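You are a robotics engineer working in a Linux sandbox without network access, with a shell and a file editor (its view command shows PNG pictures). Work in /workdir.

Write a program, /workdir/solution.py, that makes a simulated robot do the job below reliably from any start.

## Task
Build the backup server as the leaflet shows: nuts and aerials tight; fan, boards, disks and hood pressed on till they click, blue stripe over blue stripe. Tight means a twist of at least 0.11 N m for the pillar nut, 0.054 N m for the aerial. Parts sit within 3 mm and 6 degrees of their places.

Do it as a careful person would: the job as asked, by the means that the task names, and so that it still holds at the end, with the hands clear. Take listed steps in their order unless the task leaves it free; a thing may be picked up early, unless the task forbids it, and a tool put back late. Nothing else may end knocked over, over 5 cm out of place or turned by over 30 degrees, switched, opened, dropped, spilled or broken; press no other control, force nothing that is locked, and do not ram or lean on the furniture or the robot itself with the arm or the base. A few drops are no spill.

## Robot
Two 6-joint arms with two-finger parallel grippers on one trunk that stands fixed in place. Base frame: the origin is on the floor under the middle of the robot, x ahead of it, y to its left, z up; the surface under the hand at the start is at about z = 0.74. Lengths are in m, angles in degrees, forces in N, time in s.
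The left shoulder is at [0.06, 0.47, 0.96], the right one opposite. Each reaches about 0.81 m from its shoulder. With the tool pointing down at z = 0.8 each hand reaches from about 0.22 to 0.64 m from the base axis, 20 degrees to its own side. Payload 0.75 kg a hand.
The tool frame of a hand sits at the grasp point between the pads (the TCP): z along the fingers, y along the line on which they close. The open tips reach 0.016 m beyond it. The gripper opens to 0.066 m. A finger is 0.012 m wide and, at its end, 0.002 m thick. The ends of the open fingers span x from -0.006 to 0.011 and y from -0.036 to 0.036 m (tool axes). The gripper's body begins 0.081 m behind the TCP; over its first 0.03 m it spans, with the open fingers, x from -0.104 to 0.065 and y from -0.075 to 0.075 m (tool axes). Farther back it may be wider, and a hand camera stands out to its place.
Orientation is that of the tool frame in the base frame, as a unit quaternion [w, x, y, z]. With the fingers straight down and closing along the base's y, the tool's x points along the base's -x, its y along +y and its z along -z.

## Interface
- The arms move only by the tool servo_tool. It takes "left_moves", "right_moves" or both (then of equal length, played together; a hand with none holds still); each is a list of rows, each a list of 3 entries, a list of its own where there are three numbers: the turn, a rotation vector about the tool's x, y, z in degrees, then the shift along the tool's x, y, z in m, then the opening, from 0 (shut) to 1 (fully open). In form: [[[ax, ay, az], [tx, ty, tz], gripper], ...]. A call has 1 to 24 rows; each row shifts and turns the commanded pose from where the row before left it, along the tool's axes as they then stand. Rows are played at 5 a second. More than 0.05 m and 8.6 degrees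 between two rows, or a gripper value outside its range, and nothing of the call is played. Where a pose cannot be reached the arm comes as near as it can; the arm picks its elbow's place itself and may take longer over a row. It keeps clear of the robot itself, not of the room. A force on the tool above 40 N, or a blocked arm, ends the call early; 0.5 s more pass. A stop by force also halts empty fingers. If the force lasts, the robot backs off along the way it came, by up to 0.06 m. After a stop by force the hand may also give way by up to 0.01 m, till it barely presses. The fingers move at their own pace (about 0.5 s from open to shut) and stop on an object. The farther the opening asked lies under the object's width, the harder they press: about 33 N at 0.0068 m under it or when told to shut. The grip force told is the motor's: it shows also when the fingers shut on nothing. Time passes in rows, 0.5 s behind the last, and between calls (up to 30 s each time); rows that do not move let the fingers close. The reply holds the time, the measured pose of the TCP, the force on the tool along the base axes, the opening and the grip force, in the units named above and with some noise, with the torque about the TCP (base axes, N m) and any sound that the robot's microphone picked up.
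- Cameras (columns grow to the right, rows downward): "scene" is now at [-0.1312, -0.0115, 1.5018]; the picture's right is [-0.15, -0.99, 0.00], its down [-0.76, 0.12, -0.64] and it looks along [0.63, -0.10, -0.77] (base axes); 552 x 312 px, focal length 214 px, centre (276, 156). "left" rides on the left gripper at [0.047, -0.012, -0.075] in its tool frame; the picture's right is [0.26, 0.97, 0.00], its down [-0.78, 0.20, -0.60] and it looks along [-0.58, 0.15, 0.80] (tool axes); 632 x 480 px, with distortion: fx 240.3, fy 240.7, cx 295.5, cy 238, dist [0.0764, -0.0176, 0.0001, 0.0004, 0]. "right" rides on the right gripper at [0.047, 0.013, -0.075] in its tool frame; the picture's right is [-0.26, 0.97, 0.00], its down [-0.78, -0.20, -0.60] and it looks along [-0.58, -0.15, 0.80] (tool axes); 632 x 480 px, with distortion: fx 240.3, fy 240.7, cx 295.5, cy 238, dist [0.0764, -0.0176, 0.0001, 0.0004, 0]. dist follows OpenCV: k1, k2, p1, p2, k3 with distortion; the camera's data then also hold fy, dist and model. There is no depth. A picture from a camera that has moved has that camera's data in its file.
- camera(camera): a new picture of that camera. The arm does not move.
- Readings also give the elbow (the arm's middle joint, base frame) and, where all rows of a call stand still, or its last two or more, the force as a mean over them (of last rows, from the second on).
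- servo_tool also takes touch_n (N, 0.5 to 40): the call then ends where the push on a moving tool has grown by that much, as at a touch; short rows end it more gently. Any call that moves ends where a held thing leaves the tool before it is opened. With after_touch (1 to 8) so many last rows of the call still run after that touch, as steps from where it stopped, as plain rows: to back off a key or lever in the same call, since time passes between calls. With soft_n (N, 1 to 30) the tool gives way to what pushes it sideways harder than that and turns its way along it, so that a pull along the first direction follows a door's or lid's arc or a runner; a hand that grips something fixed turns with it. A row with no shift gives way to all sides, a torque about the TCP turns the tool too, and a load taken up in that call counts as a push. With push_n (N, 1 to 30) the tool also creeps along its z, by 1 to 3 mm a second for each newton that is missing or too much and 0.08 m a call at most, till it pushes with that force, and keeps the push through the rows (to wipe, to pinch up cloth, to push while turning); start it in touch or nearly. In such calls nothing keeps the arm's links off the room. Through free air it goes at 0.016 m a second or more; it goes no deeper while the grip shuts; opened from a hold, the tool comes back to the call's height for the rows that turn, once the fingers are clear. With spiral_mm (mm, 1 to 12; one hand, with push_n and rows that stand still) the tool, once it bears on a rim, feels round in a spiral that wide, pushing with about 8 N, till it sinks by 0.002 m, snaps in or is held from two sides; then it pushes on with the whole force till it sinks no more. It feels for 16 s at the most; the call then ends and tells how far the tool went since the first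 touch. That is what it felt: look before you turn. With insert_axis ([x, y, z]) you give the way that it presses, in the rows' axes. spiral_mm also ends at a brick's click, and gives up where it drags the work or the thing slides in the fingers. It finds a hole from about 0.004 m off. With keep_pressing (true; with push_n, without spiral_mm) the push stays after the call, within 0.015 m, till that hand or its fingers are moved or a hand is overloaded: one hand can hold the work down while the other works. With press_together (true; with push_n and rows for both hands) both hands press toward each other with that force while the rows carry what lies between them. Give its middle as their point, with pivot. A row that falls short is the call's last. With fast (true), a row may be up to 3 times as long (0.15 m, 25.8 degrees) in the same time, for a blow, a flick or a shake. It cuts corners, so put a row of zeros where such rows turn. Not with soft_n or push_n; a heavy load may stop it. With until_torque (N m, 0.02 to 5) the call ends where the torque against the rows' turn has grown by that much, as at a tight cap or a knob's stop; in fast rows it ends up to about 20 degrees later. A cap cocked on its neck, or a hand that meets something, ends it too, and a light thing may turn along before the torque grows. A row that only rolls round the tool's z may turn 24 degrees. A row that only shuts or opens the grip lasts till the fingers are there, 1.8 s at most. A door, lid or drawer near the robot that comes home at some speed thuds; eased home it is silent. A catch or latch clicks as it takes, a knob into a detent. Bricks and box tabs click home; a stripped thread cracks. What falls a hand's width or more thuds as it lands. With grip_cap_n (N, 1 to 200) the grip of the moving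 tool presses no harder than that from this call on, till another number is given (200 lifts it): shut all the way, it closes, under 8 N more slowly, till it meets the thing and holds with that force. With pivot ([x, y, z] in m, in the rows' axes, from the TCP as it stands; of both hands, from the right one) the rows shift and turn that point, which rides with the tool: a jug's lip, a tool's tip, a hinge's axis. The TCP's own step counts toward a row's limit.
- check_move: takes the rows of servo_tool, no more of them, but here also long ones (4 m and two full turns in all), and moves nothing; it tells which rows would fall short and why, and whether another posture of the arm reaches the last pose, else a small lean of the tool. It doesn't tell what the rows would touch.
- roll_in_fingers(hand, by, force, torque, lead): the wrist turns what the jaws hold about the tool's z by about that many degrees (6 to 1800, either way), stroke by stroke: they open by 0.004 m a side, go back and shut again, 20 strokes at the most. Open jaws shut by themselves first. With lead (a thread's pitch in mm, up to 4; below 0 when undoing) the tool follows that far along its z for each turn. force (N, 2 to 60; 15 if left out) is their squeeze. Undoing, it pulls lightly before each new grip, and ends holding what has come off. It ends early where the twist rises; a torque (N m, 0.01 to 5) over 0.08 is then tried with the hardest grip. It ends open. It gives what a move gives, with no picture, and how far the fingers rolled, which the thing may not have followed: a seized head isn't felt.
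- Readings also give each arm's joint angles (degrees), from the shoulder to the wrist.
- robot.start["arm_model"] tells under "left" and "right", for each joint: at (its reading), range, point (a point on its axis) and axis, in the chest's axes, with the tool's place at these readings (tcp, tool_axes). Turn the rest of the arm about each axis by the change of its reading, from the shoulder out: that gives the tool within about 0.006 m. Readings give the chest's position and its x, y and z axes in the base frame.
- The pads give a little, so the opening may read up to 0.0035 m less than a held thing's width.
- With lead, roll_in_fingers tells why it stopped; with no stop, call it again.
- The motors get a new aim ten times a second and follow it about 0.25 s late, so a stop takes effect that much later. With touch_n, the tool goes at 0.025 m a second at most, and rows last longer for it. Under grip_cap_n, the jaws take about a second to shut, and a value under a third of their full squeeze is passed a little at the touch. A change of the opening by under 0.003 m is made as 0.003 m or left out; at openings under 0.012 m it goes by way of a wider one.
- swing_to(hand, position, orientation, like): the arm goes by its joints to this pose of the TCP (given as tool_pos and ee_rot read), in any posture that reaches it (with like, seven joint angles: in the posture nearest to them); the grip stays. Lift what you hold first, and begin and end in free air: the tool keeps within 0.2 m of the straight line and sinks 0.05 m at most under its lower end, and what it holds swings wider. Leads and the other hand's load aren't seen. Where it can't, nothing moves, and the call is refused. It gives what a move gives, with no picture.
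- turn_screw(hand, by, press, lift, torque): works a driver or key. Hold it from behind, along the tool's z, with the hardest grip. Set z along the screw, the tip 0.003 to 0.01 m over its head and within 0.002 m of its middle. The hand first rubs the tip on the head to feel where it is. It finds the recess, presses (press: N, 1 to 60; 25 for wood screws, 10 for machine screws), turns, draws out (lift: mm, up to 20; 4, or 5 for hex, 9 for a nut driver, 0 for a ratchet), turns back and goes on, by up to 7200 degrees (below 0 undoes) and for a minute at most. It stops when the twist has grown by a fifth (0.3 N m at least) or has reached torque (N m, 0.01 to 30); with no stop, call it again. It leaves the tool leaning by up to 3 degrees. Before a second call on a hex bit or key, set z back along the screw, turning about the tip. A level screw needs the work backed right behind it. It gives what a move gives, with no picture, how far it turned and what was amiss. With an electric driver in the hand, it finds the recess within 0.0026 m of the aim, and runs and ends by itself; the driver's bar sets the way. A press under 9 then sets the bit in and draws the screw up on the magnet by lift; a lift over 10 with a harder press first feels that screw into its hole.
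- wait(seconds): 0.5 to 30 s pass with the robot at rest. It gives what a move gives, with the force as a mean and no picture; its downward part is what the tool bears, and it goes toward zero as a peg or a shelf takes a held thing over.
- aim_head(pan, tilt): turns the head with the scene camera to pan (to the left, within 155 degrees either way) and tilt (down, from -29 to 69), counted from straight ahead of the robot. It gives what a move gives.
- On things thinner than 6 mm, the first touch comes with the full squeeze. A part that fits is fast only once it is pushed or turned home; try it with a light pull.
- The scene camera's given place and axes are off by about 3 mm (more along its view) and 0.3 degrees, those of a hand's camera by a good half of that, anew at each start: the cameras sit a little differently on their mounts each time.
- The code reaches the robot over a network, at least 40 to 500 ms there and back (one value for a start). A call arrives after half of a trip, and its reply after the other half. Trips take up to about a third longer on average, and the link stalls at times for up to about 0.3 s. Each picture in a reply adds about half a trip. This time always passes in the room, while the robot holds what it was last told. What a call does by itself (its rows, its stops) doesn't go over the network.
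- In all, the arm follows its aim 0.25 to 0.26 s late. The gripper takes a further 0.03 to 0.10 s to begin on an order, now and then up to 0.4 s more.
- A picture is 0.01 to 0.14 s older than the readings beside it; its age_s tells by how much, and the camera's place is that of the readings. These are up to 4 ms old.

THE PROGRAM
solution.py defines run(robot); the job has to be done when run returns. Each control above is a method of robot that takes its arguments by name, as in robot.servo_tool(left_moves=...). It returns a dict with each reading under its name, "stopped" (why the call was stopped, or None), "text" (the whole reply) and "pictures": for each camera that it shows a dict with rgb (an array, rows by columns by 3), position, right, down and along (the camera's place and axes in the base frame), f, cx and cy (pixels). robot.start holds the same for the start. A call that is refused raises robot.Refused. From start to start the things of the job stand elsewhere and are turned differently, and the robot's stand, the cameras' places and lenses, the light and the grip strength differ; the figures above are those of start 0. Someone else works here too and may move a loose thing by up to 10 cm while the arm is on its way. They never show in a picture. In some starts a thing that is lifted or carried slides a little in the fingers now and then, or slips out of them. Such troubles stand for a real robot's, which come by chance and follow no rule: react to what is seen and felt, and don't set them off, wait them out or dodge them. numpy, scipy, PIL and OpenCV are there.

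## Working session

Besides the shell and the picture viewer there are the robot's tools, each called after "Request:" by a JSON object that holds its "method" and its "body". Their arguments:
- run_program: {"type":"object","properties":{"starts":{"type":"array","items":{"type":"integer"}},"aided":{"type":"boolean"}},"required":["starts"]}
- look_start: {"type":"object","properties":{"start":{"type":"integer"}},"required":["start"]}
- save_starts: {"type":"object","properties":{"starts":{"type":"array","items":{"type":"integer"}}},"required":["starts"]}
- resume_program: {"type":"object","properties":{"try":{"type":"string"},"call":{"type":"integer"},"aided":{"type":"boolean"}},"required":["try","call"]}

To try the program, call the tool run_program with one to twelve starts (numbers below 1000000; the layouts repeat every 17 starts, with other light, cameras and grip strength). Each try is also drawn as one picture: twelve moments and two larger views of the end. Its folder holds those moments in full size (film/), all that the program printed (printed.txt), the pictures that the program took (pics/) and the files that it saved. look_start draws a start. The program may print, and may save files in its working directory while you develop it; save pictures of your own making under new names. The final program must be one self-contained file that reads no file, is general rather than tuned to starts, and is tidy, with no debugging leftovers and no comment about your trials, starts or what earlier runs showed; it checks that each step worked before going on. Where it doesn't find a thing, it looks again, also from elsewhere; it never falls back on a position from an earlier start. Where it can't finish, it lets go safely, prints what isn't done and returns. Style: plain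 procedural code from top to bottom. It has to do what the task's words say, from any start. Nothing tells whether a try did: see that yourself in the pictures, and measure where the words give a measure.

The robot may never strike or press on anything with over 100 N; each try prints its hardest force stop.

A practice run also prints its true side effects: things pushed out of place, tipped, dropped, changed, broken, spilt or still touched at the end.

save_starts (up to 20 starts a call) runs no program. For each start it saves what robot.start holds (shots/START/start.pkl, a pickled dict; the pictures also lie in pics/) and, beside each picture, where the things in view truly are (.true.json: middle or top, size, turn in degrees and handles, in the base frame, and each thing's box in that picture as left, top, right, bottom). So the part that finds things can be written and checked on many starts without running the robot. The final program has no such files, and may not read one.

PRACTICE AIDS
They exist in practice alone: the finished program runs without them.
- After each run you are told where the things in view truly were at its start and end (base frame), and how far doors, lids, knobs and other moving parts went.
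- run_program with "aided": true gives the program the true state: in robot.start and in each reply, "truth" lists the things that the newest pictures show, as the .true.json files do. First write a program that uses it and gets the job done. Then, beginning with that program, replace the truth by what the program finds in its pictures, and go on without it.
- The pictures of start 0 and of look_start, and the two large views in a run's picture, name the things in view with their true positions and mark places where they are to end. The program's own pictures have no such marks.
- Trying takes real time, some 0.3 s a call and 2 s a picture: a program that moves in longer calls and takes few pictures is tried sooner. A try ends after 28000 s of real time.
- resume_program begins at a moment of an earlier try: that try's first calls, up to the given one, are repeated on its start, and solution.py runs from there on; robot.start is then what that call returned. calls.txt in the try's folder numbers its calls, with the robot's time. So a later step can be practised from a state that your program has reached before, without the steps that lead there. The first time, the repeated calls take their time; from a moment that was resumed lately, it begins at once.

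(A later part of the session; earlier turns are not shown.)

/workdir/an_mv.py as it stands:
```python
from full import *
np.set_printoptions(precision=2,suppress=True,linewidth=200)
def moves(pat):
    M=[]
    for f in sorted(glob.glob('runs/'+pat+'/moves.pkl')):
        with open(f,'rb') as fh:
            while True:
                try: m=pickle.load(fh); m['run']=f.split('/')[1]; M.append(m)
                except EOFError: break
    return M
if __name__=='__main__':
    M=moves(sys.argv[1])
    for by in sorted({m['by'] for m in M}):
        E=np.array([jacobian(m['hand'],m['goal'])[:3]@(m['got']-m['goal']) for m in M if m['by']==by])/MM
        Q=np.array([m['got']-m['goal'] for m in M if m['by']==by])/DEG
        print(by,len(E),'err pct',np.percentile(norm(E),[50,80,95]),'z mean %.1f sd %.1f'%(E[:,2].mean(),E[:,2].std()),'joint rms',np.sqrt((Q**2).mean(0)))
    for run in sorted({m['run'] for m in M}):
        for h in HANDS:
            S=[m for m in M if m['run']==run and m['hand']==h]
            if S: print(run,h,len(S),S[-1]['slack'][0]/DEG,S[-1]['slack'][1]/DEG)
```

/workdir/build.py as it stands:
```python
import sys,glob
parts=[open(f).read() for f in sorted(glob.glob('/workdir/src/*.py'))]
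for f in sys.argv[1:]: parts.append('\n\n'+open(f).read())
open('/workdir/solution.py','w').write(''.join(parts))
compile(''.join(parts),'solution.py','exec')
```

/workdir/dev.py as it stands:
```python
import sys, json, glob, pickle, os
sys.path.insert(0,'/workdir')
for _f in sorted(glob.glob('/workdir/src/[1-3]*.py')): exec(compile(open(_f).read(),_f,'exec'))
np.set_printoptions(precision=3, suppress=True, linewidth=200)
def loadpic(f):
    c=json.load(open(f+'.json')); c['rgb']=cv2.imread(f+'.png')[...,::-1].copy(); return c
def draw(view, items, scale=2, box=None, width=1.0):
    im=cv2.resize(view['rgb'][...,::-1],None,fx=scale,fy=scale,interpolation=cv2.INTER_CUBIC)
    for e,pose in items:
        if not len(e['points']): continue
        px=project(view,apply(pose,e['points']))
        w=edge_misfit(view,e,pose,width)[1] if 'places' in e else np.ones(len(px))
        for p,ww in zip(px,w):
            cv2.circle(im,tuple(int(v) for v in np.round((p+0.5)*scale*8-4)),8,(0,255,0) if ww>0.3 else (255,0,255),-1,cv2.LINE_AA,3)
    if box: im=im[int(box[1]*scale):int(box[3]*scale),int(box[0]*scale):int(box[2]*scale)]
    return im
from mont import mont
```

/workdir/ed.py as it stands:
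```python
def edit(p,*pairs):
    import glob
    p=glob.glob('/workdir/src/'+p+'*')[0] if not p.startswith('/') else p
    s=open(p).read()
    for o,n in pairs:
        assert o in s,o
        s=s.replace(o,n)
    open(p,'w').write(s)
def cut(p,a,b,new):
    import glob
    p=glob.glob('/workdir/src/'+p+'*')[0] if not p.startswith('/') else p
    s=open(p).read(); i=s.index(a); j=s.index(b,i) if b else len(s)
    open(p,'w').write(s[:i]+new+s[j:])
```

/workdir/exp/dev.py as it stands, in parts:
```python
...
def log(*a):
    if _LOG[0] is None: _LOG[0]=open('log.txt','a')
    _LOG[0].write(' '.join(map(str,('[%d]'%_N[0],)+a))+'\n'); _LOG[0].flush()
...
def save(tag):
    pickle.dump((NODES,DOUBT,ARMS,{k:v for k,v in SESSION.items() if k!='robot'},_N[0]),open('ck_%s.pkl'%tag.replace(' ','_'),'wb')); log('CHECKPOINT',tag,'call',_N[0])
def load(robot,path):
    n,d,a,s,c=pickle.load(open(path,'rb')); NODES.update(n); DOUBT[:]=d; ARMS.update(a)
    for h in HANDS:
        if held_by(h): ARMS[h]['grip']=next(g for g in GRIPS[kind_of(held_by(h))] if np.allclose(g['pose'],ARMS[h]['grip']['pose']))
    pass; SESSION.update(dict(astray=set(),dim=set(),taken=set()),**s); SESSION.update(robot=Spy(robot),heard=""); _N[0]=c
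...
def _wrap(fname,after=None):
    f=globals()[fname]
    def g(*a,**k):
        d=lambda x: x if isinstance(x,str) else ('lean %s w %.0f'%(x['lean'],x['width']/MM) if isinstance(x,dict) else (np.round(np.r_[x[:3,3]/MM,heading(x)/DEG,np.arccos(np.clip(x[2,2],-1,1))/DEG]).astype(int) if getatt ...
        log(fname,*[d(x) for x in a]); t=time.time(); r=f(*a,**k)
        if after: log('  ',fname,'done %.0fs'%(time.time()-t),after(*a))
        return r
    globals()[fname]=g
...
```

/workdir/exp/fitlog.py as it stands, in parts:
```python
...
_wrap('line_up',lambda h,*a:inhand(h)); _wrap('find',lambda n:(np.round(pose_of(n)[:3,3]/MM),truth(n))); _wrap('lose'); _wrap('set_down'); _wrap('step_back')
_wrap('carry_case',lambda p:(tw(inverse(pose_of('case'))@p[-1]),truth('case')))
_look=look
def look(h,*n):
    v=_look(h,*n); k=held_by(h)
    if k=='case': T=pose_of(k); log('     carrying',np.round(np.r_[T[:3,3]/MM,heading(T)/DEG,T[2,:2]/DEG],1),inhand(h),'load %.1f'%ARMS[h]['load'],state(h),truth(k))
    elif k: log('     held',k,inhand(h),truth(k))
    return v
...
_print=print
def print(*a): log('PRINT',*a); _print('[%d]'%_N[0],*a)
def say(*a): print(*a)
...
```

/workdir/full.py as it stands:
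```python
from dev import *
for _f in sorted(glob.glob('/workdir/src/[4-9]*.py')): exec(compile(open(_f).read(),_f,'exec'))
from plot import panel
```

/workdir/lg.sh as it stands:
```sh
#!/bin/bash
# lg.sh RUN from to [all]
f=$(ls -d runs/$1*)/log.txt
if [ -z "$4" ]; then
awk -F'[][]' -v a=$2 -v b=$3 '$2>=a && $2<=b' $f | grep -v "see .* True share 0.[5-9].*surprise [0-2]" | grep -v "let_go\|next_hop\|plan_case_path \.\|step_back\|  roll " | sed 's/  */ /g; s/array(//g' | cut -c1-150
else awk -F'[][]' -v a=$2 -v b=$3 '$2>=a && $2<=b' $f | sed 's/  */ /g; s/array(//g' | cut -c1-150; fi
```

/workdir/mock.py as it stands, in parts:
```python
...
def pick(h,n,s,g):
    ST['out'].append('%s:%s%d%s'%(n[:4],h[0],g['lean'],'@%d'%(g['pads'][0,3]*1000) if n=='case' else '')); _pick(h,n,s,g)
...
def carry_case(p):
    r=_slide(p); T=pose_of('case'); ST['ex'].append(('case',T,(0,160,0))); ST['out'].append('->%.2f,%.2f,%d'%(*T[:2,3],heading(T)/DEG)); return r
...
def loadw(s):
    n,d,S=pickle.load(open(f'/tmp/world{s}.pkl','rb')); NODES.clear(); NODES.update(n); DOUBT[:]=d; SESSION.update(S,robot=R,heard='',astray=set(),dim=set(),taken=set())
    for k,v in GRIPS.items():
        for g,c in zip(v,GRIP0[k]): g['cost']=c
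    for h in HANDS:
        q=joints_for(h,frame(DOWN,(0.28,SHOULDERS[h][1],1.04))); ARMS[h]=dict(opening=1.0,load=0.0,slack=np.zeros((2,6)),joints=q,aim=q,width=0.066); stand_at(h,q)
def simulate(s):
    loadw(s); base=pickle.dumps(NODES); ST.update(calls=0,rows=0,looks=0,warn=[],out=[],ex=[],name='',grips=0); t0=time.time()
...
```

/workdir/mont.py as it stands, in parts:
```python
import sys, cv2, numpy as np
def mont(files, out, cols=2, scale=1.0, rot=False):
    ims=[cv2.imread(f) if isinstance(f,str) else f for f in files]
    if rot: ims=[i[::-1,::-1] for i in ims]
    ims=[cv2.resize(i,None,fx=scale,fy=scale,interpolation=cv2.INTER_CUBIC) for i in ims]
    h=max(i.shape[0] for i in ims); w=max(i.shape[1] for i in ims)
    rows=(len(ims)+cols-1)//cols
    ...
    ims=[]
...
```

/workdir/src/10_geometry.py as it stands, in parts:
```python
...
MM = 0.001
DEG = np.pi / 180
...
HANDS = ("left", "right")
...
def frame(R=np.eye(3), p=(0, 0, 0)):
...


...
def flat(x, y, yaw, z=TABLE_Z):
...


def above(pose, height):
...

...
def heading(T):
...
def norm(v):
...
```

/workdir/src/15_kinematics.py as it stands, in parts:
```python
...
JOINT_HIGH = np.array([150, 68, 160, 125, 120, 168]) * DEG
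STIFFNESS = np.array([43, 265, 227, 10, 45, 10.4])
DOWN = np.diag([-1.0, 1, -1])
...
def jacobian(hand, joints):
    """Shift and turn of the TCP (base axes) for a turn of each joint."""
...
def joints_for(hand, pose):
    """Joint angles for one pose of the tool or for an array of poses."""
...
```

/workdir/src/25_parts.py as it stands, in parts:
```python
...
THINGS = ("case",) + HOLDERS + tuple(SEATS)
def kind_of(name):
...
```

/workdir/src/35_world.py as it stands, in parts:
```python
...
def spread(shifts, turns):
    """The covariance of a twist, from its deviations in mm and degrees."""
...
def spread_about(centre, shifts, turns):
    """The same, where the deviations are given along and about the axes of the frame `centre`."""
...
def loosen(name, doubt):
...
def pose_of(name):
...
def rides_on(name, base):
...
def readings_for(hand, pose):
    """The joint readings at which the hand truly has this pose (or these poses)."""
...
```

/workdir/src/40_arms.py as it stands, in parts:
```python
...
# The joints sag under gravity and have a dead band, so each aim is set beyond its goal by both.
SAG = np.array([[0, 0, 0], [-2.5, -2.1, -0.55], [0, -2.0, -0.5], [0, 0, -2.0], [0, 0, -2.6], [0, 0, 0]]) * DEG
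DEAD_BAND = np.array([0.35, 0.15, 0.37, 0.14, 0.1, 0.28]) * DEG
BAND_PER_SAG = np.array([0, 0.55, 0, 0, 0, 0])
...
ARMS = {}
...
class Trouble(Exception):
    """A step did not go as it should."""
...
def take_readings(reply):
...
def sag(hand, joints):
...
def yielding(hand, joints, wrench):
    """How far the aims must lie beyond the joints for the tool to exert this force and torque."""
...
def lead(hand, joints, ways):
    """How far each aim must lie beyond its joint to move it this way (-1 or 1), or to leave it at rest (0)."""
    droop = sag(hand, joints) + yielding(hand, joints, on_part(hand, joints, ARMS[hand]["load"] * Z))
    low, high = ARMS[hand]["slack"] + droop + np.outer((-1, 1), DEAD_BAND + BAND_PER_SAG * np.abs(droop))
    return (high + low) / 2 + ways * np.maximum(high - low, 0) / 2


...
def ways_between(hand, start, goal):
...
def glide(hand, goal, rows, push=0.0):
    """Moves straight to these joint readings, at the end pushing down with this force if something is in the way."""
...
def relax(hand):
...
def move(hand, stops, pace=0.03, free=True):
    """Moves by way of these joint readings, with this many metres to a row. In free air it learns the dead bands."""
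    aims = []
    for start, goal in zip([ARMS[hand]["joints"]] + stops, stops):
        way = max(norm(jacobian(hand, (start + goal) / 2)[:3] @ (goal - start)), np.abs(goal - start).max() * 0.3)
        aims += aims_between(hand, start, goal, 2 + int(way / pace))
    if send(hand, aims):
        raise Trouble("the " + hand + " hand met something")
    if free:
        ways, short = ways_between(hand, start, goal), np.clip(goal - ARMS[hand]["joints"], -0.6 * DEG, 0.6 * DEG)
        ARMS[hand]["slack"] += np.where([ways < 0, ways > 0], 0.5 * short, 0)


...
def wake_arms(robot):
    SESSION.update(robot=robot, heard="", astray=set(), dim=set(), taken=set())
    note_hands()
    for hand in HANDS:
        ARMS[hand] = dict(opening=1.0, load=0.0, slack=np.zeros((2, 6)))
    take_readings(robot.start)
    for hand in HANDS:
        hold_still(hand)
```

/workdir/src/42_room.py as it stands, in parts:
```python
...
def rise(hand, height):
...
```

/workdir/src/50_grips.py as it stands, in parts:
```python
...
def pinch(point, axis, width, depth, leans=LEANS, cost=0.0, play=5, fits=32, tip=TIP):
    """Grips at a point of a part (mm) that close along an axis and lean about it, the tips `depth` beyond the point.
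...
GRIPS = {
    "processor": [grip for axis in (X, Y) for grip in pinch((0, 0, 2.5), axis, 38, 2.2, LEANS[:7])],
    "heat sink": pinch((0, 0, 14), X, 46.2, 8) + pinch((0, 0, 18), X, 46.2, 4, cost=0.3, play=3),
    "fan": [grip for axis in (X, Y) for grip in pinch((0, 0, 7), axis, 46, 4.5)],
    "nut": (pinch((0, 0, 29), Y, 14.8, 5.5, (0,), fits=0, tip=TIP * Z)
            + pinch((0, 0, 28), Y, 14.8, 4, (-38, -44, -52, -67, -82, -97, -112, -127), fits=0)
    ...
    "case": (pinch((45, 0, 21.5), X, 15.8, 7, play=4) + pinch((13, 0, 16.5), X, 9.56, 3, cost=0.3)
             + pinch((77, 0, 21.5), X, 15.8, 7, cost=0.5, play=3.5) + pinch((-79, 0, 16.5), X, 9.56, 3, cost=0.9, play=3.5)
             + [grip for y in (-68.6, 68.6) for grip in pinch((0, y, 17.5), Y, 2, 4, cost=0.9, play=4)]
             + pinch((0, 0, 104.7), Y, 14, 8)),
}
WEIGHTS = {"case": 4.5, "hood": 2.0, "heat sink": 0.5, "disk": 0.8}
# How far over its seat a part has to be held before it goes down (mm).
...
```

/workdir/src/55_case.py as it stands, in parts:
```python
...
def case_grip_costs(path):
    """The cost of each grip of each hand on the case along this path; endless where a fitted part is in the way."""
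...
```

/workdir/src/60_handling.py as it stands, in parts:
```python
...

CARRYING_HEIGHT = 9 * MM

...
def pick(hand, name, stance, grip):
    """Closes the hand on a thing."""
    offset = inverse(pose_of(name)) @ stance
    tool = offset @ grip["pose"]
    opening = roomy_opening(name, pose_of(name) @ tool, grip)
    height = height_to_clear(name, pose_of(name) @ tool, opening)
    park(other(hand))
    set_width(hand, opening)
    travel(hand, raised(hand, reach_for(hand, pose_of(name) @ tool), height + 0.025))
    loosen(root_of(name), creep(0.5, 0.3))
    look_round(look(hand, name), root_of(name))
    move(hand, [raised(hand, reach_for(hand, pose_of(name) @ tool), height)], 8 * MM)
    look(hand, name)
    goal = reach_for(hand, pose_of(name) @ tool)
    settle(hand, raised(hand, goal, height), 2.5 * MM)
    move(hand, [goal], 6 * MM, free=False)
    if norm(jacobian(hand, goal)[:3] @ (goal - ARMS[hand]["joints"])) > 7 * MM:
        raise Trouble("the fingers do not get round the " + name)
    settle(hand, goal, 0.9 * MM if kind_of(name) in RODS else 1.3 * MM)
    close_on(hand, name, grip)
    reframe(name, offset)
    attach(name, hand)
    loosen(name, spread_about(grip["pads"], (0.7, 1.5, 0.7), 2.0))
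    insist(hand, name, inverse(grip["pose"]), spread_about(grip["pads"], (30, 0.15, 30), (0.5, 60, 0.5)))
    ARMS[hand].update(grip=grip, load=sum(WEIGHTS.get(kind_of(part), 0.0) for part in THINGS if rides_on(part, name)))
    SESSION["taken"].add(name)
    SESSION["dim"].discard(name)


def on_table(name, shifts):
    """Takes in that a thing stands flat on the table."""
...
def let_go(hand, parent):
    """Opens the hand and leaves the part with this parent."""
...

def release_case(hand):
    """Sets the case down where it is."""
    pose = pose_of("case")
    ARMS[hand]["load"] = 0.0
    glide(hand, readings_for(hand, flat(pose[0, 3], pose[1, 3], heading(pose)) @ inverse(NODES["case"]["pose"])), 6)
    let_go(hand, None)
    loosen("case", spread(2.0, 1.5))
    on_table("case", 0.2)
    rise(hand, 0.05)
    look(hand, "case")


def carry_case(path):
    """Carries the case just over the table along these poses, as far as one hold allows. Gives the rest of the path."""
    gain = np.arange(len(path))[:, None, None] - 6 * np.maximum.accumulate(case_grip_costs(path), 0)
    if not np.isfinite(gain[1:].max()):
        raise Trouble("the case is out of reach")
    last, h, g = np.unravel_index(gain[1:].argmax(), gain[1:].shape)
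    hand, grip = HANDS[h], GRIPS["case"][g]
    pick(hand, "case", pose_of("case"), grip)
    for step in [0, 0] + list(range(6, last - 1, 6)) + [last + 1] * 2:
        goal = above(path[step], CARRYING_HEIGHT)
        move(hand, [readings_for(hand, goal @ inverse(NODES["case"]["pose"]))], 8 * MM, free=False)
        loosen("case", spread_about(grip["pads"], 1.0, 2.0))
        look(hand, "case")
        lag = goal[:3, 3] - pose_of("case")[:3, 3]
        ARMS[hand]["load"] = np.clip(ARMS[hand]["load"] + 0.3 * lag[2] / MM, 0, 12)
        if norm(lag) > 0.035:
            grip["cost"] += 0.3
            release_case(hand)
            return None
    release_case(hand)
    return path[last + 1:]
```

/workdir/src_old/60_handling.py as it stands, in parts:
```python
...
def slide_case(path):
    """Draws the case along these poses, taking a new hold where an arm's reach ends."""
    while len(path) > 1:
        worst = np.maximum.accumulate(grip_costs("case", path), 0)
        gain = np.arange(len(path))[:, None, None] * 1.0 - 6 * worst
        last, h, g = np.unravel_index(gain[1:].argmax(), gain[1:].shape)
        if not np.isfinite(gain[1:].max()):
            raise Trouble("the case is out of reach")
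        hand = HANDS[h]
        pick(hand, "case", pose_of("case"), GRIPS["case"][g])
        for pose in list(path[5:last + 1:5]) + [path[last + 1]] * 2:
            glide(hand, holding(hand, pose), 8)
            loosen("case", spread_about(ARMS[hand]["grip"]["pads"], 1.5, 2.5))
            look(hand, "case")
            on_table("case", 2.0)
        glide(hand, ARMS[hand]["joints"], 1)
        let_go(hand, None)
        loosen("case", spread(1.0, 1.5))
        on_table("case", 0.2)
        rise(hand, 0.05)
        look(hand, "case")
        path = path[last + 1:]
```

```bash
cd /workdir; cat > exp/e_noise.py <<'EOF'
def run(robot):
    wake_arms(robot); h='left'; L=[]
    q=joints_for(h,frame(DOWN,(0.37,0.10,0.88))); move(h,[q],free=False); relax(h)
    def call(tag,rows):
        r=take_readings(robot.servo_tool(left_moves=rows)); L.append((tag,np.array(r['left_tool_pos']),ARMS[h]['joints'].copy(),np.array(r['left_ee_rot']),r['clock'])); return r
    zero=[[0,0,0],[0,0,0],1.0]
    for i in range(10): r=call('A',[zero])
    print(r['text'])
    d=np.array([0.012,0.012,0.012])
    for rest in (0,2,8):
        for i in range(8):
            for s in (1,-1): call('B%d%+d'%(rest,s),[[[0,0,0],(s*d/3).tolist(),1.0]]*3+[zero]*rest)
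    call('C',[[[0,0,0],(d/3).tolist(),1.0]]*3)
    for i in range(10): call('C',[zero])
    for i in range(14): call('D',[[[0,0,0],(d/24).tolist(),1.0]])
    for i in range(6): r=take_readings(robot.wait(seconds=1.0)); L.append(('W',np.array(r['left_tool_pos']),ARMS[h]['joints'].copy(),np.array(r['left_ee_rot']),r['clock']))
    pickle.dump(L,open('L.pkl','wb'))
EOF
python3 build.py exp/dev.py exp/e_noise.py
```

```text
(no output)
```

Request:
{"method": "run_program", "body": {"starts": [1]}}

```text
start 1: the program ran to its end; ended at 140 s after 93 calls; force stops 0; side effects: none; picture: runs/044_start1/film.png
truly, at the start (base frame, m): server case middle [0.557, -0.016, 0.757], turned -83.0 degrees; processor middle [0.338, -0.078, 0.764], turned -98.0 degrees; heat sink middle [0.387, 0.008, 0.753], turned -95.0 degrees; pillar nut middle [0.323, -0.147, 0.761], turned 60.0 degrees; pillar nut middle [0.353, -0.249, 0.747], turned -175.0 degrees; cooling fan middle [0.372, 0.125, 0.746], turned -19.0 degrees; memory module middle [0.462, 0.257, 0.769], turned -95.0 degrees; memory module middle [0.458, 0.213, 0.769], turned -95.0 degrees; wireless card middle [0.397, 0.241, 0.77], turned -95.0 degrees; hard disk middle [0.578, 0.247, 0.789], turned -95.0 degrees; hard disk middle [0.575, 0.203, 0.789], turned -95.0 degrees; server hood middle [0.524, -0.247, 0.792], turned 2.0 degrees; aerial middle [0.319, -0.214, 0.796], turned -98.0 degrees; aerial middle [0.312, -0.258, 0.796], turned -98.0 degrees; peg holder middle [0.326, -0.164, 0.751], turned -98.0 degrees; slotted holder middle [0.509, 0.231, 0.754], turned -95.0 degrees
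truly, at the end (base frame, m): server case middle [0.557, -0.016, 0.757], turned -83.0 degrees; processor middle [0.338, -0.078, 0.764], turned -98.0 degrees; heat sink middle [0.387, 0.008, 0.753], turned -95.0 degrees; pillar nut middle [0.323, -0.147, 0.761], turned 60.0 degrees; pillar nut middle [0.353, -0.249, 0.747], turned -175.0 degrees; cooling fan middle [0.372, 0.125, 0.746], turned -19.0 degrees; memory module middle [0.462, 0.257, 0.769], turned -95.0 degrees; memory module middle [0.458, 0.213, 0.769], turned -95.0 degrees; wireless card middle [0.397, 0.241, 0.77], turned -95.0 degrees; hard disk middle [0.578, 0.247, 0.789], turned -95.0 degrees; hard disk middle [0.575, 0.203, 0.789], turned -95.0 degrees; server hood middle [0.524, -0.247, 0.792], turned 2.0 degrees; aerial middle [0.319, -0.214, 0.796], turned -98.0 degrees; aerial middle [0.312, -0.258, 0.796], turned -98.0 degrees; slotted holder middle [0.509, 0.231, 0.754], turned -95.0 degrees; peg holder middle [0.326, -0.164, 0.751], turned -98.0 degrees
clock: 14.0
left_tool_pos: [0.3706, 0.0988, 0.8791]
left_ee_rot: [0.002, 0.002, 1.0, 0.001]
left_wrist_force: [-0.1, 1.0, -1.1]
left_mean force: [0.03, 0.45, -0.07]
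left_wrist_torque: [0.03, 0.05, 0.01]
left_width: 0.0659
left_grasp_force: 0.0
left_joint angles: [50.1, 30.7, 0.0, 80.6, -0.2, 68.7, 50.0]
left_elbow: [0.1911, 0.313, 1.188]
right_tool_pos: [0.335, -0.109, 0.9774]
right_ee_rot: [-0.007, -0.004, 1.0, -0.007]
right_wrist_force: [-0.7, 0.0, -1.0]
right_mean force: [-0.02, -0.11, -0.31]
right_wrist_torque: [0.03, -0.04, -0.02]
right_width: 0.0659
right_grasp_force: 0.0
right_joint angles: [52.7, 20.5, 0.0, 77.8, 0.2, 82.9, 52.2]
right_elbow: [0.158, -0.3419, 1.2198]
left joints allow a turn about the tool's z of: [220.0, -120.0]
chest position: [-0.0002, -0.0, 0.96]
chest axes: [[1.0, 0.0, 0.0], [0.0, 1.0, 0.0], [0.0, 0.0, 1.0]]
head pan, tilt: [-15.1, 46.8]
```

```bash
cd /workdir; cat > an_n.py <<'EOF'
from full import *
np.set_printoptions(precision=2,suppress=True,linewidth=220)
L=pickle.load(open(sys.argv[1]+'/L.pkl','rb'))
for tag in dict.fromkeys(l[0] for l in L):
    P=np.array([l[1] for l in L if l[0]==tag])/MM; Q=np.array([l[2] for l in L if l[0]==tag])/DEG
    print(tag,'mean',P.mean(0),'sd',P.std(0),'joint sd',Q.std(0))
    if tag in('A','C','D','W','B2+1'): print((P-P[0]).T)
    if tag in 'D': print((Q-Q[0]).T)
EOF
python3 an_n.py runs/044_start1
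```

```text
A mean [370.44  99.21 878.89] sd [0.2  0.31 0.16] joint sd [0.02 0.01 0.03 0.04 0.06 0.  ]
[[ 0.   0.1  0.2  0.2  0.3  0.5  0.6  0.5  0.5  0.5]
 [ 0.  -0.1 -0.1 -0.1 -0.2 -0.5 -0.5 -0.8 -0.8 -0.8]
 [ 0.   0.1  0.2  0.2  0.3  0.3  0.3  0.5  0.5  0.5]]
B0+1 mean [359.88 111.44 862.7 ] sd [0.46 0.5  0.6 ] joint sd [0.01 0.14 0.21 0.02 0.11 0.  ]
B0-1 mean [369.38 100.31 882.42] sd [0.26 0.4  0.28] joint sd [0.02 0.08 0.11 0.01 0.04 0.  ]
B2+1 mean [359.39 111.71 862.04] sd [0.63 0.76 0.67] joint sd [0.01 0.2  0.27 0.   0.1  0.  ]
[[ 0.  -0.5 -0.3  0.  -1.4  0.6 -0.4 -1.3]
 [ 0.   0.5  0.1 -0.2  1.4 -1.1 -0.2  1.2]
 [ 0.  -0.6 -0.4 -0.9 -0.8 -1.  -1.6  0.8]]
B2-1 mean [369.07 100.21 882.44] sd [0.42 0.44 0.44] joint sd [0.01 0.11 0.16 0.   0.07 0.  ]
B8+1 mean [359.93 111.06 862.35] sd [0.45 0.53 0.76] joint sd [0.01 0.16 0.19 0.   0.1  0.05]
B8-1 mean [369.86  99.29 882.58] sd [0.37 0.35 0.46] joint sd [0.01 0.11 0.15 0.   0.07 0.05]
C mean [359.95 111.19 863.54] sd [0.17 0.22 0.33] joint sd [0.   0.08 0.07 0.   0.02 0.  ]
[[ 0.  -0.1 -0.1 -0.1 -0.2 -0.2 -0.2 -0.3 -0.5 -0.5 -0.5]
 [ 0.   0.2  0.2  0.3  0.3  0.4  0.4  0.4  0.7  0.7  0.7]
 [ 0.   0.1  0.1  0.2  0.3  0.4  0.5  0.5  0.8  0.9  1. ]]
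D mean [356.29 115.55 858.89] sd [1.88 2.14 2.14] joint sd [0.01 0.3  0.96 0.01 0.65 0.05]
[[ 0.  -0.9 -1.7 -2.3 -2.6 -3.1 -3.6 -4.  -4.1 -4.9 -5.3 -5.7 -6.2 -6.2]
 [ 0.   1.   2.3  2.9  3.4  3.9  4.6  5.   5.1  5.7  6.1  6.7  7.1  7.1]
 [ 0.  -1.7 -3.5 -3.5 -4.6 -4.9 -5.3 -5.8 -5.7 -6.2 -6.6 -7.  -7.7 -7.7]]
[[ 0.   -0.01  0.02  0.01  0.02  0.01  0.02  0.01  0.01 -0.01 -0.02 -0.01 -0.02 -0.02]
 [ 0.   -0.01 -0.05 -0.19 -0.22 -0.34 -0.48 -0.52 -0.53 -0.69 -0.71 -0.79 -0.84 -0.86]
 [ 0.    0.37  0.83  1.08  1.36  1.64  1.96  2.13  2.15  2.51  2.65  2.85  3.1   3.14]
 [ 0.   -0.    0.01  0.    0.01  0.    0.01  0.01  0.   -0.   -0.01 -0.   -0.01 -0.01]
 [ 0.   -0.22 -0.53 -0.62 -0.92 -1.12 -1.34 -1.44 -1.42 -1.67 -1.73 -1.84 -2.08 -2.12]
 [ 0.    0.    0.    0.    0.   -0.1  -0.1  -0.1  -0.1  -0.1  -0.1  -0.1  -0.1  -0.1 ]]
W mean [353.18 118.58 856.32] sd [0.28 0.19 0.21] joint sd [0.02 0.06 0.12 0.01 0.09 0.  ]
[[ 0.  -0.2 -0.3 -0.5 -0.7 -0.8]
 [ 0.   0.   0.   0.3  0.4  0.4]
 [ 0.   0.1  0.2 -0.4 -0.3 -0.1]]
```

```bash
cd /workdir; cat > an_mv4.py <<'EOF'
from an_mv import *
from scipy.optimize import minimize
M=[m for m in moves(sys.argv[1]) if m['held']!='case']
T={}
for run in {m['run'] for m in M}: T[run]={int(l.split()[0]):float(l.split()[1]) for l in open('runs/%s/calls.txt'%run) if l.split()[0].isdigit()}
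last={r:max([m['n'] for m in M if m['run']==r and m['by']!='travel']) for r in T}
M=[m for m in M if m['n']<=last[m['run']]]
for m in M:
    h=m['hand']; m['t']=T[m['run']].get(m['n'],0); m['J']=jacobian(h,m['goal']); d=m['got']-m['start']; m['w']=ways_between(h,m['start'],m['goal'])
    m['droop']=sag(h,m['got'])+yielding(h,m['got'],m['wrench']); m['need']=m['aim']-m['got']; m['moved']=(np.sign(d)==m['w'])&(abs(d)>0.06*DEG)&(m['w']!=0)
def run_(p,show=False):
    gf,gs,gb,tau,c=p[:5]; band=p[5:11]*DEG; bps=np.r_[0,p[11],p[12],0,0,0]; E=[];st={}
    for m in M:
        s=st.setdefault((m['run'],m['hand']),dict(f=np.zeros(6),s=np.zeros(6),b=np.zeros(6),t=0))
        s['f']=s['f']*np.exp(-(m['t']-s['t'])/abs(tau)); s['t']=m['t']
        pred=m['droop']*np.r_[1,p[13],p[14],1,1,1]+s['f']+s['s']+m['w']*(band+bps*abs(m['droop'])+s['b'])
        e=np.where(m['moved'],m['need']-pred,0); E.append(m['J'][:3]@e/MM); e=np.clip(e,-abs(c)*DEG,abs(c)*DEG)
        s['f']=s['f']+gf*e; s['s']=s['s']+gs*e; s['b']=s['b']+gb*e*m['w']
    E=norm(np.array(E))
    if show:
        for by in ('settle','pick','travel','rise'): print('  ',by,np.percentile(E[[m['by']==by for m in M]],[50,80,95]),end='')
        print()
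    return np.mean(np.sqrt(0.3+E**2)*np.array([0.3 if m['by']=='travel' else 1 for m in M]))
p0=np.r_[0,0.25,0.25,5,0.6,DEAD_BAND/DEG,0.55,0,1,1]; print(run_(p0,1))
p0[:3]=0;print(run_(p0,1))
p0[:3]=0.5,0.1,0.05; print(run_(p0,1))
r=minimize(run_,p0,method='Powell',options=dict(maxiter=3,xtol=0.02)); print(r.x,run_(r.x,1))
EOF
time python3 an_mv4.py '043*'
```

```text
   settle [1.12 2.82 4.93]   pick [2.   2.78 3.74]   travel [1.63 2.44 3.89]   rise [1.39 2.75 5.27]
1.4496938786642595
   settle [2.1  3.1  4.94]   pick [2.09 3.29 4.27]   travel [1.52 2.36 3.19]   rise [1.86 2.57 3.58]
1.5654541105729036
   settle [1.18 2.74 4.88]   pick [1.74 2.99 3.75]   travel [1.41 2.17 2.95]   rise [1.62 2.73 5.15]
1.365153294629631
   settle [1.12 2.46 5.09]   pick [1.6  2.51 3.77]   travel [1.31 1.98 2.96]   rise [1.34 2.13 2.96]
[ 0.15  0.07  0.03 29.53  0.64  0.29  0.05  0.37  0.02 -0.02  2.16  0.61 -0.08  1.16  0.7 ] 1.2642073439077717
real	0m4.196s
user	0m4.210s
sys	0m0.077s
```

```bash
cd /workdir; cat > an_mv5.py <<'EOF'
from an_mv import *
np.set_printoptions(precision=1,suppress=True,linewidth=220)
for m in moves(sys.argv[1]):
    if m['by']==sys.argv[2]: print(m['n'],m['hand'][0],'goal',m['goal']/DEG,'way',np.sign(m['goal']-m['start']).astype(int),'lead',(m['aim']-m['goal'])/DEG,'err',(m['got']-m['goal'])/DEG)
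EOF
python3 an_mv5.py '043_start5' carry_case;  python3 an_mv5.py '043_start1' carry_case | head -4
```

```text
51 r goal [ 39.9  64.3  38.9 -19.7  60.3  52.1] way [-1 -1 -1  1  1 -1] lead [-0.3 -3.3 -1.4 -0.2 -0.8  0.8] err [ 0.   0.7 -0.   0.  -0.4  0.3]
53 r goal [ 39.7  63.4  40.7 -19.3  58.8  52.2] way [-1 -1  1  1 -1 -1] lead [-0.3 -3.8 -0.3 -0.2 -1.6  1.2] err [-0.   0.9  0.  -0.1 -1.2  0.6]
55 r goal [ 40.8  57.7  52.3 -18.5  51.3  48.4] way [ 1 -1  1  1 -1 -1] lead [ 0.4 -4.4 -0.5  0.4 -2.   1.7] err [-0.9  1.4 -0.9  0.3 -1.4  1.7]
58 r goal [35.  63.4 40.9  0.9 51.2  3.6] way [-1  1 -1  1  1 -1] lead [-0.3 -1.8 -2.1  5.3 -1.6  2.1] err [ 0.   0.  -0.7  4.3 -1.   1.9]
60 r goal [34.3 63.3 41.   3.5 51.1  2.1] way [-1 -1  1 -1  1 -1] lead [-0.3 -4.2 -0.4  4.1 -1.2  1.5] err [-0.1  0.1 -0.4  3.4 -0.2  1.5]
78 r goal [ 52.4  62.4  48.5 -26.3  33.   39.6] way [-1 -1  1  1 -1 -1] lead [-0.3 -3.6  0.2 -3.2 -1.1 -1.3] err [ 0.7  0.6 -0.2 -2.6 -0.2 -0.5]
112 r goal [39.3 59.8 50.9 -8.1 37.6 13.9] way [-1 -1 -1  1  1 -1] lead [-0.3 -3.4 -1.3  0.7 -1.   0.5] err [-0.1  0.8 -0.2  0.8 -0.2 -0.3]
114 r goal [39.2 60.2 50.  -7.1 38.3 13.1] way [-1 -1 -1  1  1 -1] lead [-0.3 -3.9 -1.5  1.2 -1.4  0.8] err [ 0.   0.3 -0.7  0.9 -0.2  0.4]
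116 r goal [42.1 58.2 54.1 -8.6 36.4 15.7] way [ 1 -1  1 -1 -1  1] lead [ 0.4 -3.8 -0.7  0.7 -1.3  0.9] err [-0.7  1.5 -1.2  0.4 -0.4  0.6]
119 r goal [ 38.8  64.   42.3  12.2  43.9 -21.5] way [-1  1 -1  1  1 -1] lead [-0.3 -1.3 -1.7  3.8 -1.3  1. ] err [-0.1  0.5 -0.4  3.3 -0.6  0.7]
121 r goal [ 39.5  62.9  44.6  18.2  45.1 -32.6] way [ 1 -1  1  1  1 -1] lead [ 0.4 -4.3 -0.9  4.3 -1.1  1. ] err [-0.2  1.4 -0.8  3.1 -0.9  0.9]
123 r goal [ 41.4  57.5  55.9  23.8  39.9 -38.8] way [ 1 -1  1  1 -1 -1] lead [ 0.4 -4.5 -1.   5.3 -1.1  1.3] err [-0.9  1.6 -0.9  4.3 -1.1  1. ]
125 r goal [ 43.   53.1  65.6  31.6  36.2 -48.3] way [ 1 -1  1  1 -1 -1] lead [ 0.4 -4.6 -1.   6.3 -0.8  1.5] err [-0.9  1.6 -1.   5.5 -1.1  0.8]
127 r goal [ 42.7  58.4  55.5  38.   50.2 -67.7] way [ 1  1 -1  1  1 -1] lead [ 0.4 -1.4 -1.7  8.3 -0.1  1.6] err [ 0.2  0.3 -0.6  6.9 -0.2  1.7]
129 r goal [ 42.9  57.9  56.5  38.   49.  -69. ] way [-1 -1  1 -1 -1 -1] lead [-0.3 -3.6 -0.6  4.5 -0.2  0.9] err [ 0.   0.8 -0.4  3.3 -0.1  1. ]
214 l goal [ -46.1   58.4   49.1   -4.3   67.9 -130.9] way [ 1 -1 -1 -1  1  1] lead [ 0.  -3.1 -1.4 -1.3  0.2 -0.3] err [ 0.   0.8 -0.3 -0.8 -0.3  0. ]
216 l goal [ -46.    58.9   48.1   -4.6   68.8 -130.8] way [ 1 -1 -1  1  1  1] lead [ 0.3 -3.4 -1.5 -1.6  0.2 -0.3] err [ 0.   0.2 -0.2 -1.3  0.1 -0.1]
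218 l goal [ -45.4   59.2   47.6   -4.2   68.6 -135.3] way [ 1 -1 -1  1 -1 -1] lead [ 0.3 -3.4 -1.5 -1.6  0.1 -0.6] err [ 0.  -0.2  0.2 -1.2 -0.3 -0.2]
220 l goal [ -45.4   59.2   47.5   -4.2   68.7 -135.3] way [-1  1 -1  1  1  1] lead [-0.2 -0.9 -1.4 -1.5  0.2  0. ] err [ 0.   0.5 -0.1 -1.1  0.2  0. ]
83 r goal [ 45.4  54.5  64.9 -40.6  36.7  69.7] way [ 1 -1  1  1  1 -1] lead [-0.  -3.2 -0.7 -1.  -0.7  0.5] err [-0.   0.8 -0.2  0.1 -0.1 -0.4]
85 r goal [ 45.5  54.4  65.  -40.6  36.9  69.8] way [ 1 -1 -1  1  1  1] lead [ 0.2 -3.8 -1.3 -1.5 -0.9  1.2] err [-0.   0.8 -0.3 -0.6 -0.   0.2]
87 r goal [ 48.8  62.9  47.6 -35.   45.6  64.3] way [ 1  1 -1  1  1 -1] lead [ 0.2 -1.1 -1.5 -2.4 -1.2  1.1] err [-0.   0.5  0.2 -1.5 -1.   0.6]
89 r goal [ 52.3  61.1  51.3 -37.8  46.3  69.9] way [ 1 -1  1 -1  1  1] lead [ 0.2 -4.6 -1.3 -3.6 -1.2  2. ] err [-1.8  1.9 -1.  -3.4 -1.3  2.3]
```

```bash
cd /workdir; cat > /tmp/e4.py <<'EOF'
from ed import *
edit('15_',('[43, 265, 227, 10, 45, 10.4]','[43, 265, 227, 42, 45, 10.4]'))
edit('40_',('''    low, high = ARMS[hand]["slack"] + droop +''','''    low, high = ARMS[hand]["slack"] + ARMS[hand]["drift"] + droop +'''),
('''    aims = []
    for start, goal in zip([ARMS[hand]["joints"]] + stops, stops):
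        way = max(norm(jacobian(hand, (start + goal) / 2)[:3] @ (goal - start)), np.abs(goal - start).max() * 0.3)
''','''    arm, aims = ARMS[hand], []
    for start, goal in zip([arm["joints"]] + stops, stops):
        way = max(norm(jacobian(hand, (start + goal) / 2)[:3] @ (goal - start)), np.abs(goal - start).max() * 0.3)
        arm["drift"] *= 0.85 * np.exp(-way / 0.1)
'''),('''np.clip(goal - ARMS[hand]["joints"], -0.6 * DEG, 0.6 * DEG)
        ARMS[hand]["slack"] += np.where([ways < 0, ways > 0], 0.5 * short, 0)
''','''np.clip(goal - arm["joints"], -0.6 * DEG, 0.6 * DEG)
        arm["slack"] += np.where([ways < 0, ways > 0], 0.12 * short, 0.04 * short * np.abs(ways))
        arm["drift"] += 0.4 * short * np.abs(ways)
'''),('slack=np.zeros((2, 6)))','slack=np.zeros((2, 6)), drift=np.zeros(6))'),
('In free air it learns the dead bands.','In free air it learns from its misses.'),
('np.array([0.35, 0.15, 0.37, 0.14, 0.1, 0.28])','np.array([0.32, 0.15, 0.35, 0.1, 0.07, 0.26])'),
('[0, 0, -2.0], [0, 0, -2.6]','[0, 0, -2.6], [0, 0, -2.6]'))
edit('/workdir/mock.py',('slack=np.zeros((2,6))','slack=np.zeros((2,6)),drift=np.zeros(6)'))
edit('/workdir/exp/dev.py',("    for h in HANDS:\n        if held_by","    for h in HANDS:\n        ARMS[h].setdefault('drift',np.zeros(6))\n        if held_by"))
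edit('60_',('CARRYING_HEIGHT = 9 * MM','''# The case is drawn with most of its weight taken off the table. The waist is soft, so its aim goes ahead.
DRAWING_HEIGHT, MOST_LOAD, WAIST_LEAD = 5 * MM, 5.5, 4 * DEG'''),
('load=sum(WEIGHTS.get(kind_of(part), 0.0) for part in THINGS if rides_on(part, name)))','load=WEIGHTS.get(kind_of(name), 0.0))'))
edit('60_',('DRAWING_HEIGHT, MOST_LOAD, WAIST_LEAD = 5 * MM, 5.5, 4 * DEG','DRAWING_HEIGHT, WAIST_LEAD = 5 * MM, 4 * DEG'))
edit('50_',('WEIGHTS = {"case": 4.5, "hood": 2.0, "heat sink": 0.5, "disk": 0.8}','WEIGHTS = {"hood": 2.0, "heat sink": 0.5, "disk": 0.8}'),
('''pinch((77, 0, 21.5), X, 15.8, 7, cost=0.5, play=3.5) + pinch((-79, 0, 16.5), X, 9.56, 3, cost=0.9, play=3.5)''','''pinch((77, 0, 23.5), X, 15.8, 6, cost=0.7, play=3.5) + pinch((-79, 0, 16.5), X, 9.56, 3, cost=1.5, play=3.5)'''),
('Y, 2, 4, cost=0.9, play=4)','Y, 2, 4, cost=1.5, play=4)'))
cut('60_','def release_case',None,'''def release_case(hand):
    """Lets the case down where it is."""
    pose = pose_of("case")
    ARMS[hand]["load"] = 0.0
    glide(hand, readings_for(hand, flat(pose[0, 3], pose[1, 3], heading(pose)) @ ARMS[hand]["grip"]["pose"]), 6)
    let_go(hand, None)
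    loosen("case", spread(3.0, 2.5))
    on_table("case", 0.2)
    rise(hand, 0.05)
    look(hand, "case")


def draw_case(path):
    """Draws the case along these poses, as far as one hold allows. Gives the rest of the path."""
    gain = np.arange(len(path))[:, None, None] - 8 * np.maximum.accumulate(case_grip_costs(path), 0)
    if not np.isfinite(gain[1:].max()):
        raise Trouble("the case is out of reach")
    last, h, g = np.unravel_index(gain[1:].argmax(), gain[1:].shape)
    hand, grip, ahead = HANDS[h], GRIPS["case"][g], np.zeros(6)
    pick(hand, "case", pose_of("case"), grip)
    for step in list(range(3, last - 1, 5)) + [last + 1] * 2:
        goal = readings_for(hand, above(path[step], DRAWING_HEIGHT) @ grip["pose"])
        glide(hand, goal + ahead + yielding(hand, goal, np.r_[CASE_LIFT * Z, 0, 0, 0]), 8)
        loosen("case", spread_about(grip["pads"], 1.5, 2.5))
        look(hand, "case")
        ahead[0] = np.clip(ahead[0] + 0.7 * (goal - ARMS[hand]["joints"])[0], -WAIST_LEAD, WAIST_LEAD)
        if norm(path[step][:3, 3] - pose_of("case")[:3, 3]) > 0.05:
            grip["cost"] += 0.3
            release_case(hand)
            return None
    release_case(hand)
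    return path[last + 1:]
''')
edit('60_',('''        glide(hand, goal + ahead + yielding(hand, goal, np.r_[CASE_LIFT * Z, 0, 0, 0]), 8)
''','''        glide(hand, goal + ahead, 8)
'''),('''    pick(hand, "case", pose_of("case"), grip)
''','''    pick(hand, "case", pose_of("case"), grip)
    ARMS[hand]["load"] = 5.0 if abs(grip["pads"][:2, 3]).max() < 0.05 else 3.0
'''))
edit('65_',('carry_case(path)','draw_case(path)'),('Carries the case','Draws the case'))
edit('/workdir/mock.py',('carry_case','draw_case'))
edit('/workdir/exp/fitlog.py',("_wrap('carry_case'","_wrap('draw_case'"),("'lean %s w %.0f'%(x['lean'],x['width']/MM)","'lean %s w %.0f at %s'%(x['lean'],x['width']/MM,np.round(x['pads'][:3,3]/MM))"),
("def print(*a): log('PRINT',*a); _print('[%d]'%_N[0],*a)","""_SET=[0]; MAXSET=[8]
def print(*a):
    log('PRINT',*a); _print('[%d]'%_N[0],*a); _SET[0]+=1
    if _SET[0]>MAXSET[0]: save('abort'); raise SystemExit"""))
EOF
PYTHONPATH=. python3 /tmp/e4.py; sed -n '/^def line_up/,/^def side_view/p' src/70_fitting.py | head -3; ./lg.sh 043_start5 135 190 | cut -c1-140 | head -60;  ./lg.sh 043_start2 60 78 all | cut -c1-140
```

```text
def line_up(hand, seat, height):
    """Holds the part this high over its seat, going by pictures that show both."""
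    base = SEATS[held_by(hand)][0]
[135] carry_case done 55s ([ 3.7, -7.3, -0.1, 0. , 0. , 2. ]), 'true [0.413, 0.031, 0.757] yaw -2.0 tilt 0 est-true [3. 1. 1.]')
[135] pick right processor [ 419 -111 761 -96 0] lean 8 w 38
[144] pick done 9s ('F [-1.9 -3.2 1.1] T [ 0.04 -0.04 -0.03] w 36.3 sq 33', [ 1.2, 0. , -0.9, -0. , -0. , -0. ]))
[146] held processor [ 1.3 0.1 -1.8 0.5 0.1 -0.1] true [0.414, -0.107, 0.796] yaw -96.0 tilt 2 est-true [ 3. -1. -1.]
[146] line_up right [-33 0 17 0 0] 0.006
[150] held processor [ 1.5 0.1 -2.1 0.4 -0.7 -0.1] true [0.376, 0.033, 0.795] yaw -1.0 tilt 1 est-true [ 3. -0. -1.]
[152] held processor [ 1.6 0.1 -2.2 0.4 -1. -0.1] true [0.38, 0.033, 0.769] yaw -2.0 tilt 2 est-true [ 2. -0. -1.]
[154] line_up done 15s [ 1.6 0.1 -2.2 0.4 -1. -0.1]
[155] push to 0.0 0N -> [0.2 0.6 1.9] [ 0.1 -0.1 0.2] F [-0.5 -0.5 6. ] T [-0.08 0.16 -0.01] w 36.3 sq 33
[157] push to 0.0 0N -> [0.4 1. 2. ] [ 0.4 -0.2 0.1] F [ 0.3 -1.8 5. ] T [-0.01 0.03 0.08] w 36.3 sq 33
[159] held processor [ 1.6 0.1 -2. 0.5 -1.3 -0.1] true [0.381, 0.034, 0.767] yaw -2.0 tilt 1 est-true [ 3. -0. -1.]
[160] push to 0.0 0N -> [-1.1 1.1 1.8] [ 0.3 -0. -0.1] F [1.9 4.4 7.9] T [-0.12 0.22 0.01] w 36.3 sq 32
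[162] push to 0.0 0N -> [0.9 0.7 1.7] [ 0.3 -0. -0.2] F [1.3 1.6 6.3] T [-0.07 0.15 0.06] w 36.3 sq 33
[164] push to 0.0 0N -> [-0.4 -0.7 1.8] [ 0.3 -0.3 -0.1] F [ 5.6 9.1 -2. ] T [-0.09 0.03 0. ] w 36.3 sq 33
[166] push to 0.0 0N -> [ 0.5 -0.1 1.9] [ 0.3 -0. -0. ] F [-1.5 -2.8 4.2] T [ 0.02 0.03 -0.06] w 36.3 sq 33
[173] WATCH processor [ 0.5 0.8 6. -0. -0.3 0.4] -> [ 0.2 5.3 12.7 -0.2 -0.5 0.5]
[174] push to 0.0 0N -> [-1.2 1.1 3.1] [ 0.5 -0.3 -0. ] F [ 5.1 8.8 -1.4] T [-0.06 0.08 -0.03] w 36.3 sq 33
[176] push to 0.0 0N -> [-0. 0.2 3.1] [ 0.7 -0.1 -0.1] F [-3.4 -1.7 3.4] T [ 0.13 -0.16 0.05] w 36.3 sq 33
[178] push to 0.0 0N -> [0.5 1.8 3. ] [ 0.5 -0.3 0.1] F [-1.4 -0.5 3.5] T [-0.13 0.13 -0.02] w 36.3 sq 33
[180] push to 0.0 0N -> [-1.7 -0.2 3.5] [ 0.4 -0.2 0.3] F [ 0.9 1.3 -2.3] T [ 0.09 -0.04 0.04] w 36.3 sq 33
[185] WATCH processor [ 0.9 0.6 6.2 0.1 -0.1 0.1] -> [ 3.2 0.8 5.9 0.7 0.1 -0.1]
[186] push to 0.0 0N -> [3.2 0.1 3.1] [ 0.5 -0.2 -0.2] F [2.9 3.1 8.4] T [-0.14 0.07 -0.02] w 36.3 sq 33
[188] push to 0.0 0N -> [0.9 2.2 3. ] [ 0.4 -0.1 0.1] F [2. 3. 8.] T [-0.13 0.23 0.03] w 36.3 sq 33
[189] PRINT Setback with the processor: the processor does not go in
[190] plan_case_path done 5s 
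[190] put right [ 500 -102 740 -135 0]
[61] let_go done 1s F [-0.5 -0.3 0.9] T [ 0.01 0.02 -0.01] w 55.8 sq 0
[63] see fan True share 0.68 n 177 surprise 0.5 [-0.4 -0.4 -0.1 0.1 -0. 0.2]
[63] put done 16s F [-1. -0.3 -3.8] T [ 0.03 -0.05 0.04] w 55.8 sq 0
[63] next_hop nut 2 . .
[63] next_hop done 10s 
[63] pick left nut 2 [573 177 745 -56 81] lean -67 w 15
[68] see nut 2 True share 0.69 n 53 surprise 2.5 [-2.5 -0.9 1. -0.6 0.2 0. ]
[70] see nut 2 True share 0.68 n 64 surprise 1.3 [-0.3 -0.3 -0.3 -0. -0.1 0.1]
[77] lose nut 2
[77] PRINT Setback with the processor: the nut 2 is not where it was
[77] step_back
[78] find nut 2Traceback (most recent call last):
  File "/tmp/e4.py", line 70, in <module>
    edit('/workdir/exp/fitlog.py',("_wrap('carry_case'","_wrap('draw_case'"),("'lean %s w %.0f'%(x['lean'],x['width']/MM)","'lean %s w %.0f at %s'%(x['lean'],x['width']/MM,np.round(x['pads'][:3,3]/MM))"),
    ~~~~^^^^^^^^^^^^^^^^^^^^^^^^^^^^^^^^^^^^^^^^^^^^^^^^^^^^^^^^^^^^^^^^^^^^^^^^^^^^^^^^^^^^^^^^^^^^^^^^^^^^^^^^^^^^^^^^^^^^^^^^^^^^^^^^^^^^^^^^^^^^^^^^^^^^^^^^^^^^^^^^^^^^^^^^^^^^^^^^^^^^^^^^^^^^^^^^^^^^
    ("def print(*a): log('PRINT',*a); _print('[%d]'%_N[0],*a)","""_SET=[0]; MAXSET=[8]
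    ^^^^^^^^^^^^^^^^^^^^^^^^^^^^^^^^^^^^^^^^^^^^^^^^^^^^^^^^^^^^^^^^^^^^^^^^^^^^^^^^^^
    def print(*a):
    ^^^^^^^^^^^^^^
        log('PRINT',*a); _print('[%d]'%_N[0],*a); _SET[0]+=1
        ^^^^^^^^^^^^^^^^^^^^^^^^^^^^^^^^^^^^^^^^^^^^^^^^^^^^
        if _SET[0]>MAXSET[0]: save('abort'); raise SystemExit"""))
        ^^^^^^^^^^^^^^^^^^^^^^^^^^^^^^^^^^^^^^^^^^^^^^^^^^^^^^^^^^
  File "/workdir/ed.py", line 6, in edit
    assert o in s,o
           ^^^^^^
AssertionError: 'lean %s w %.0f'%(x['lean'],x['width']/MM)
```

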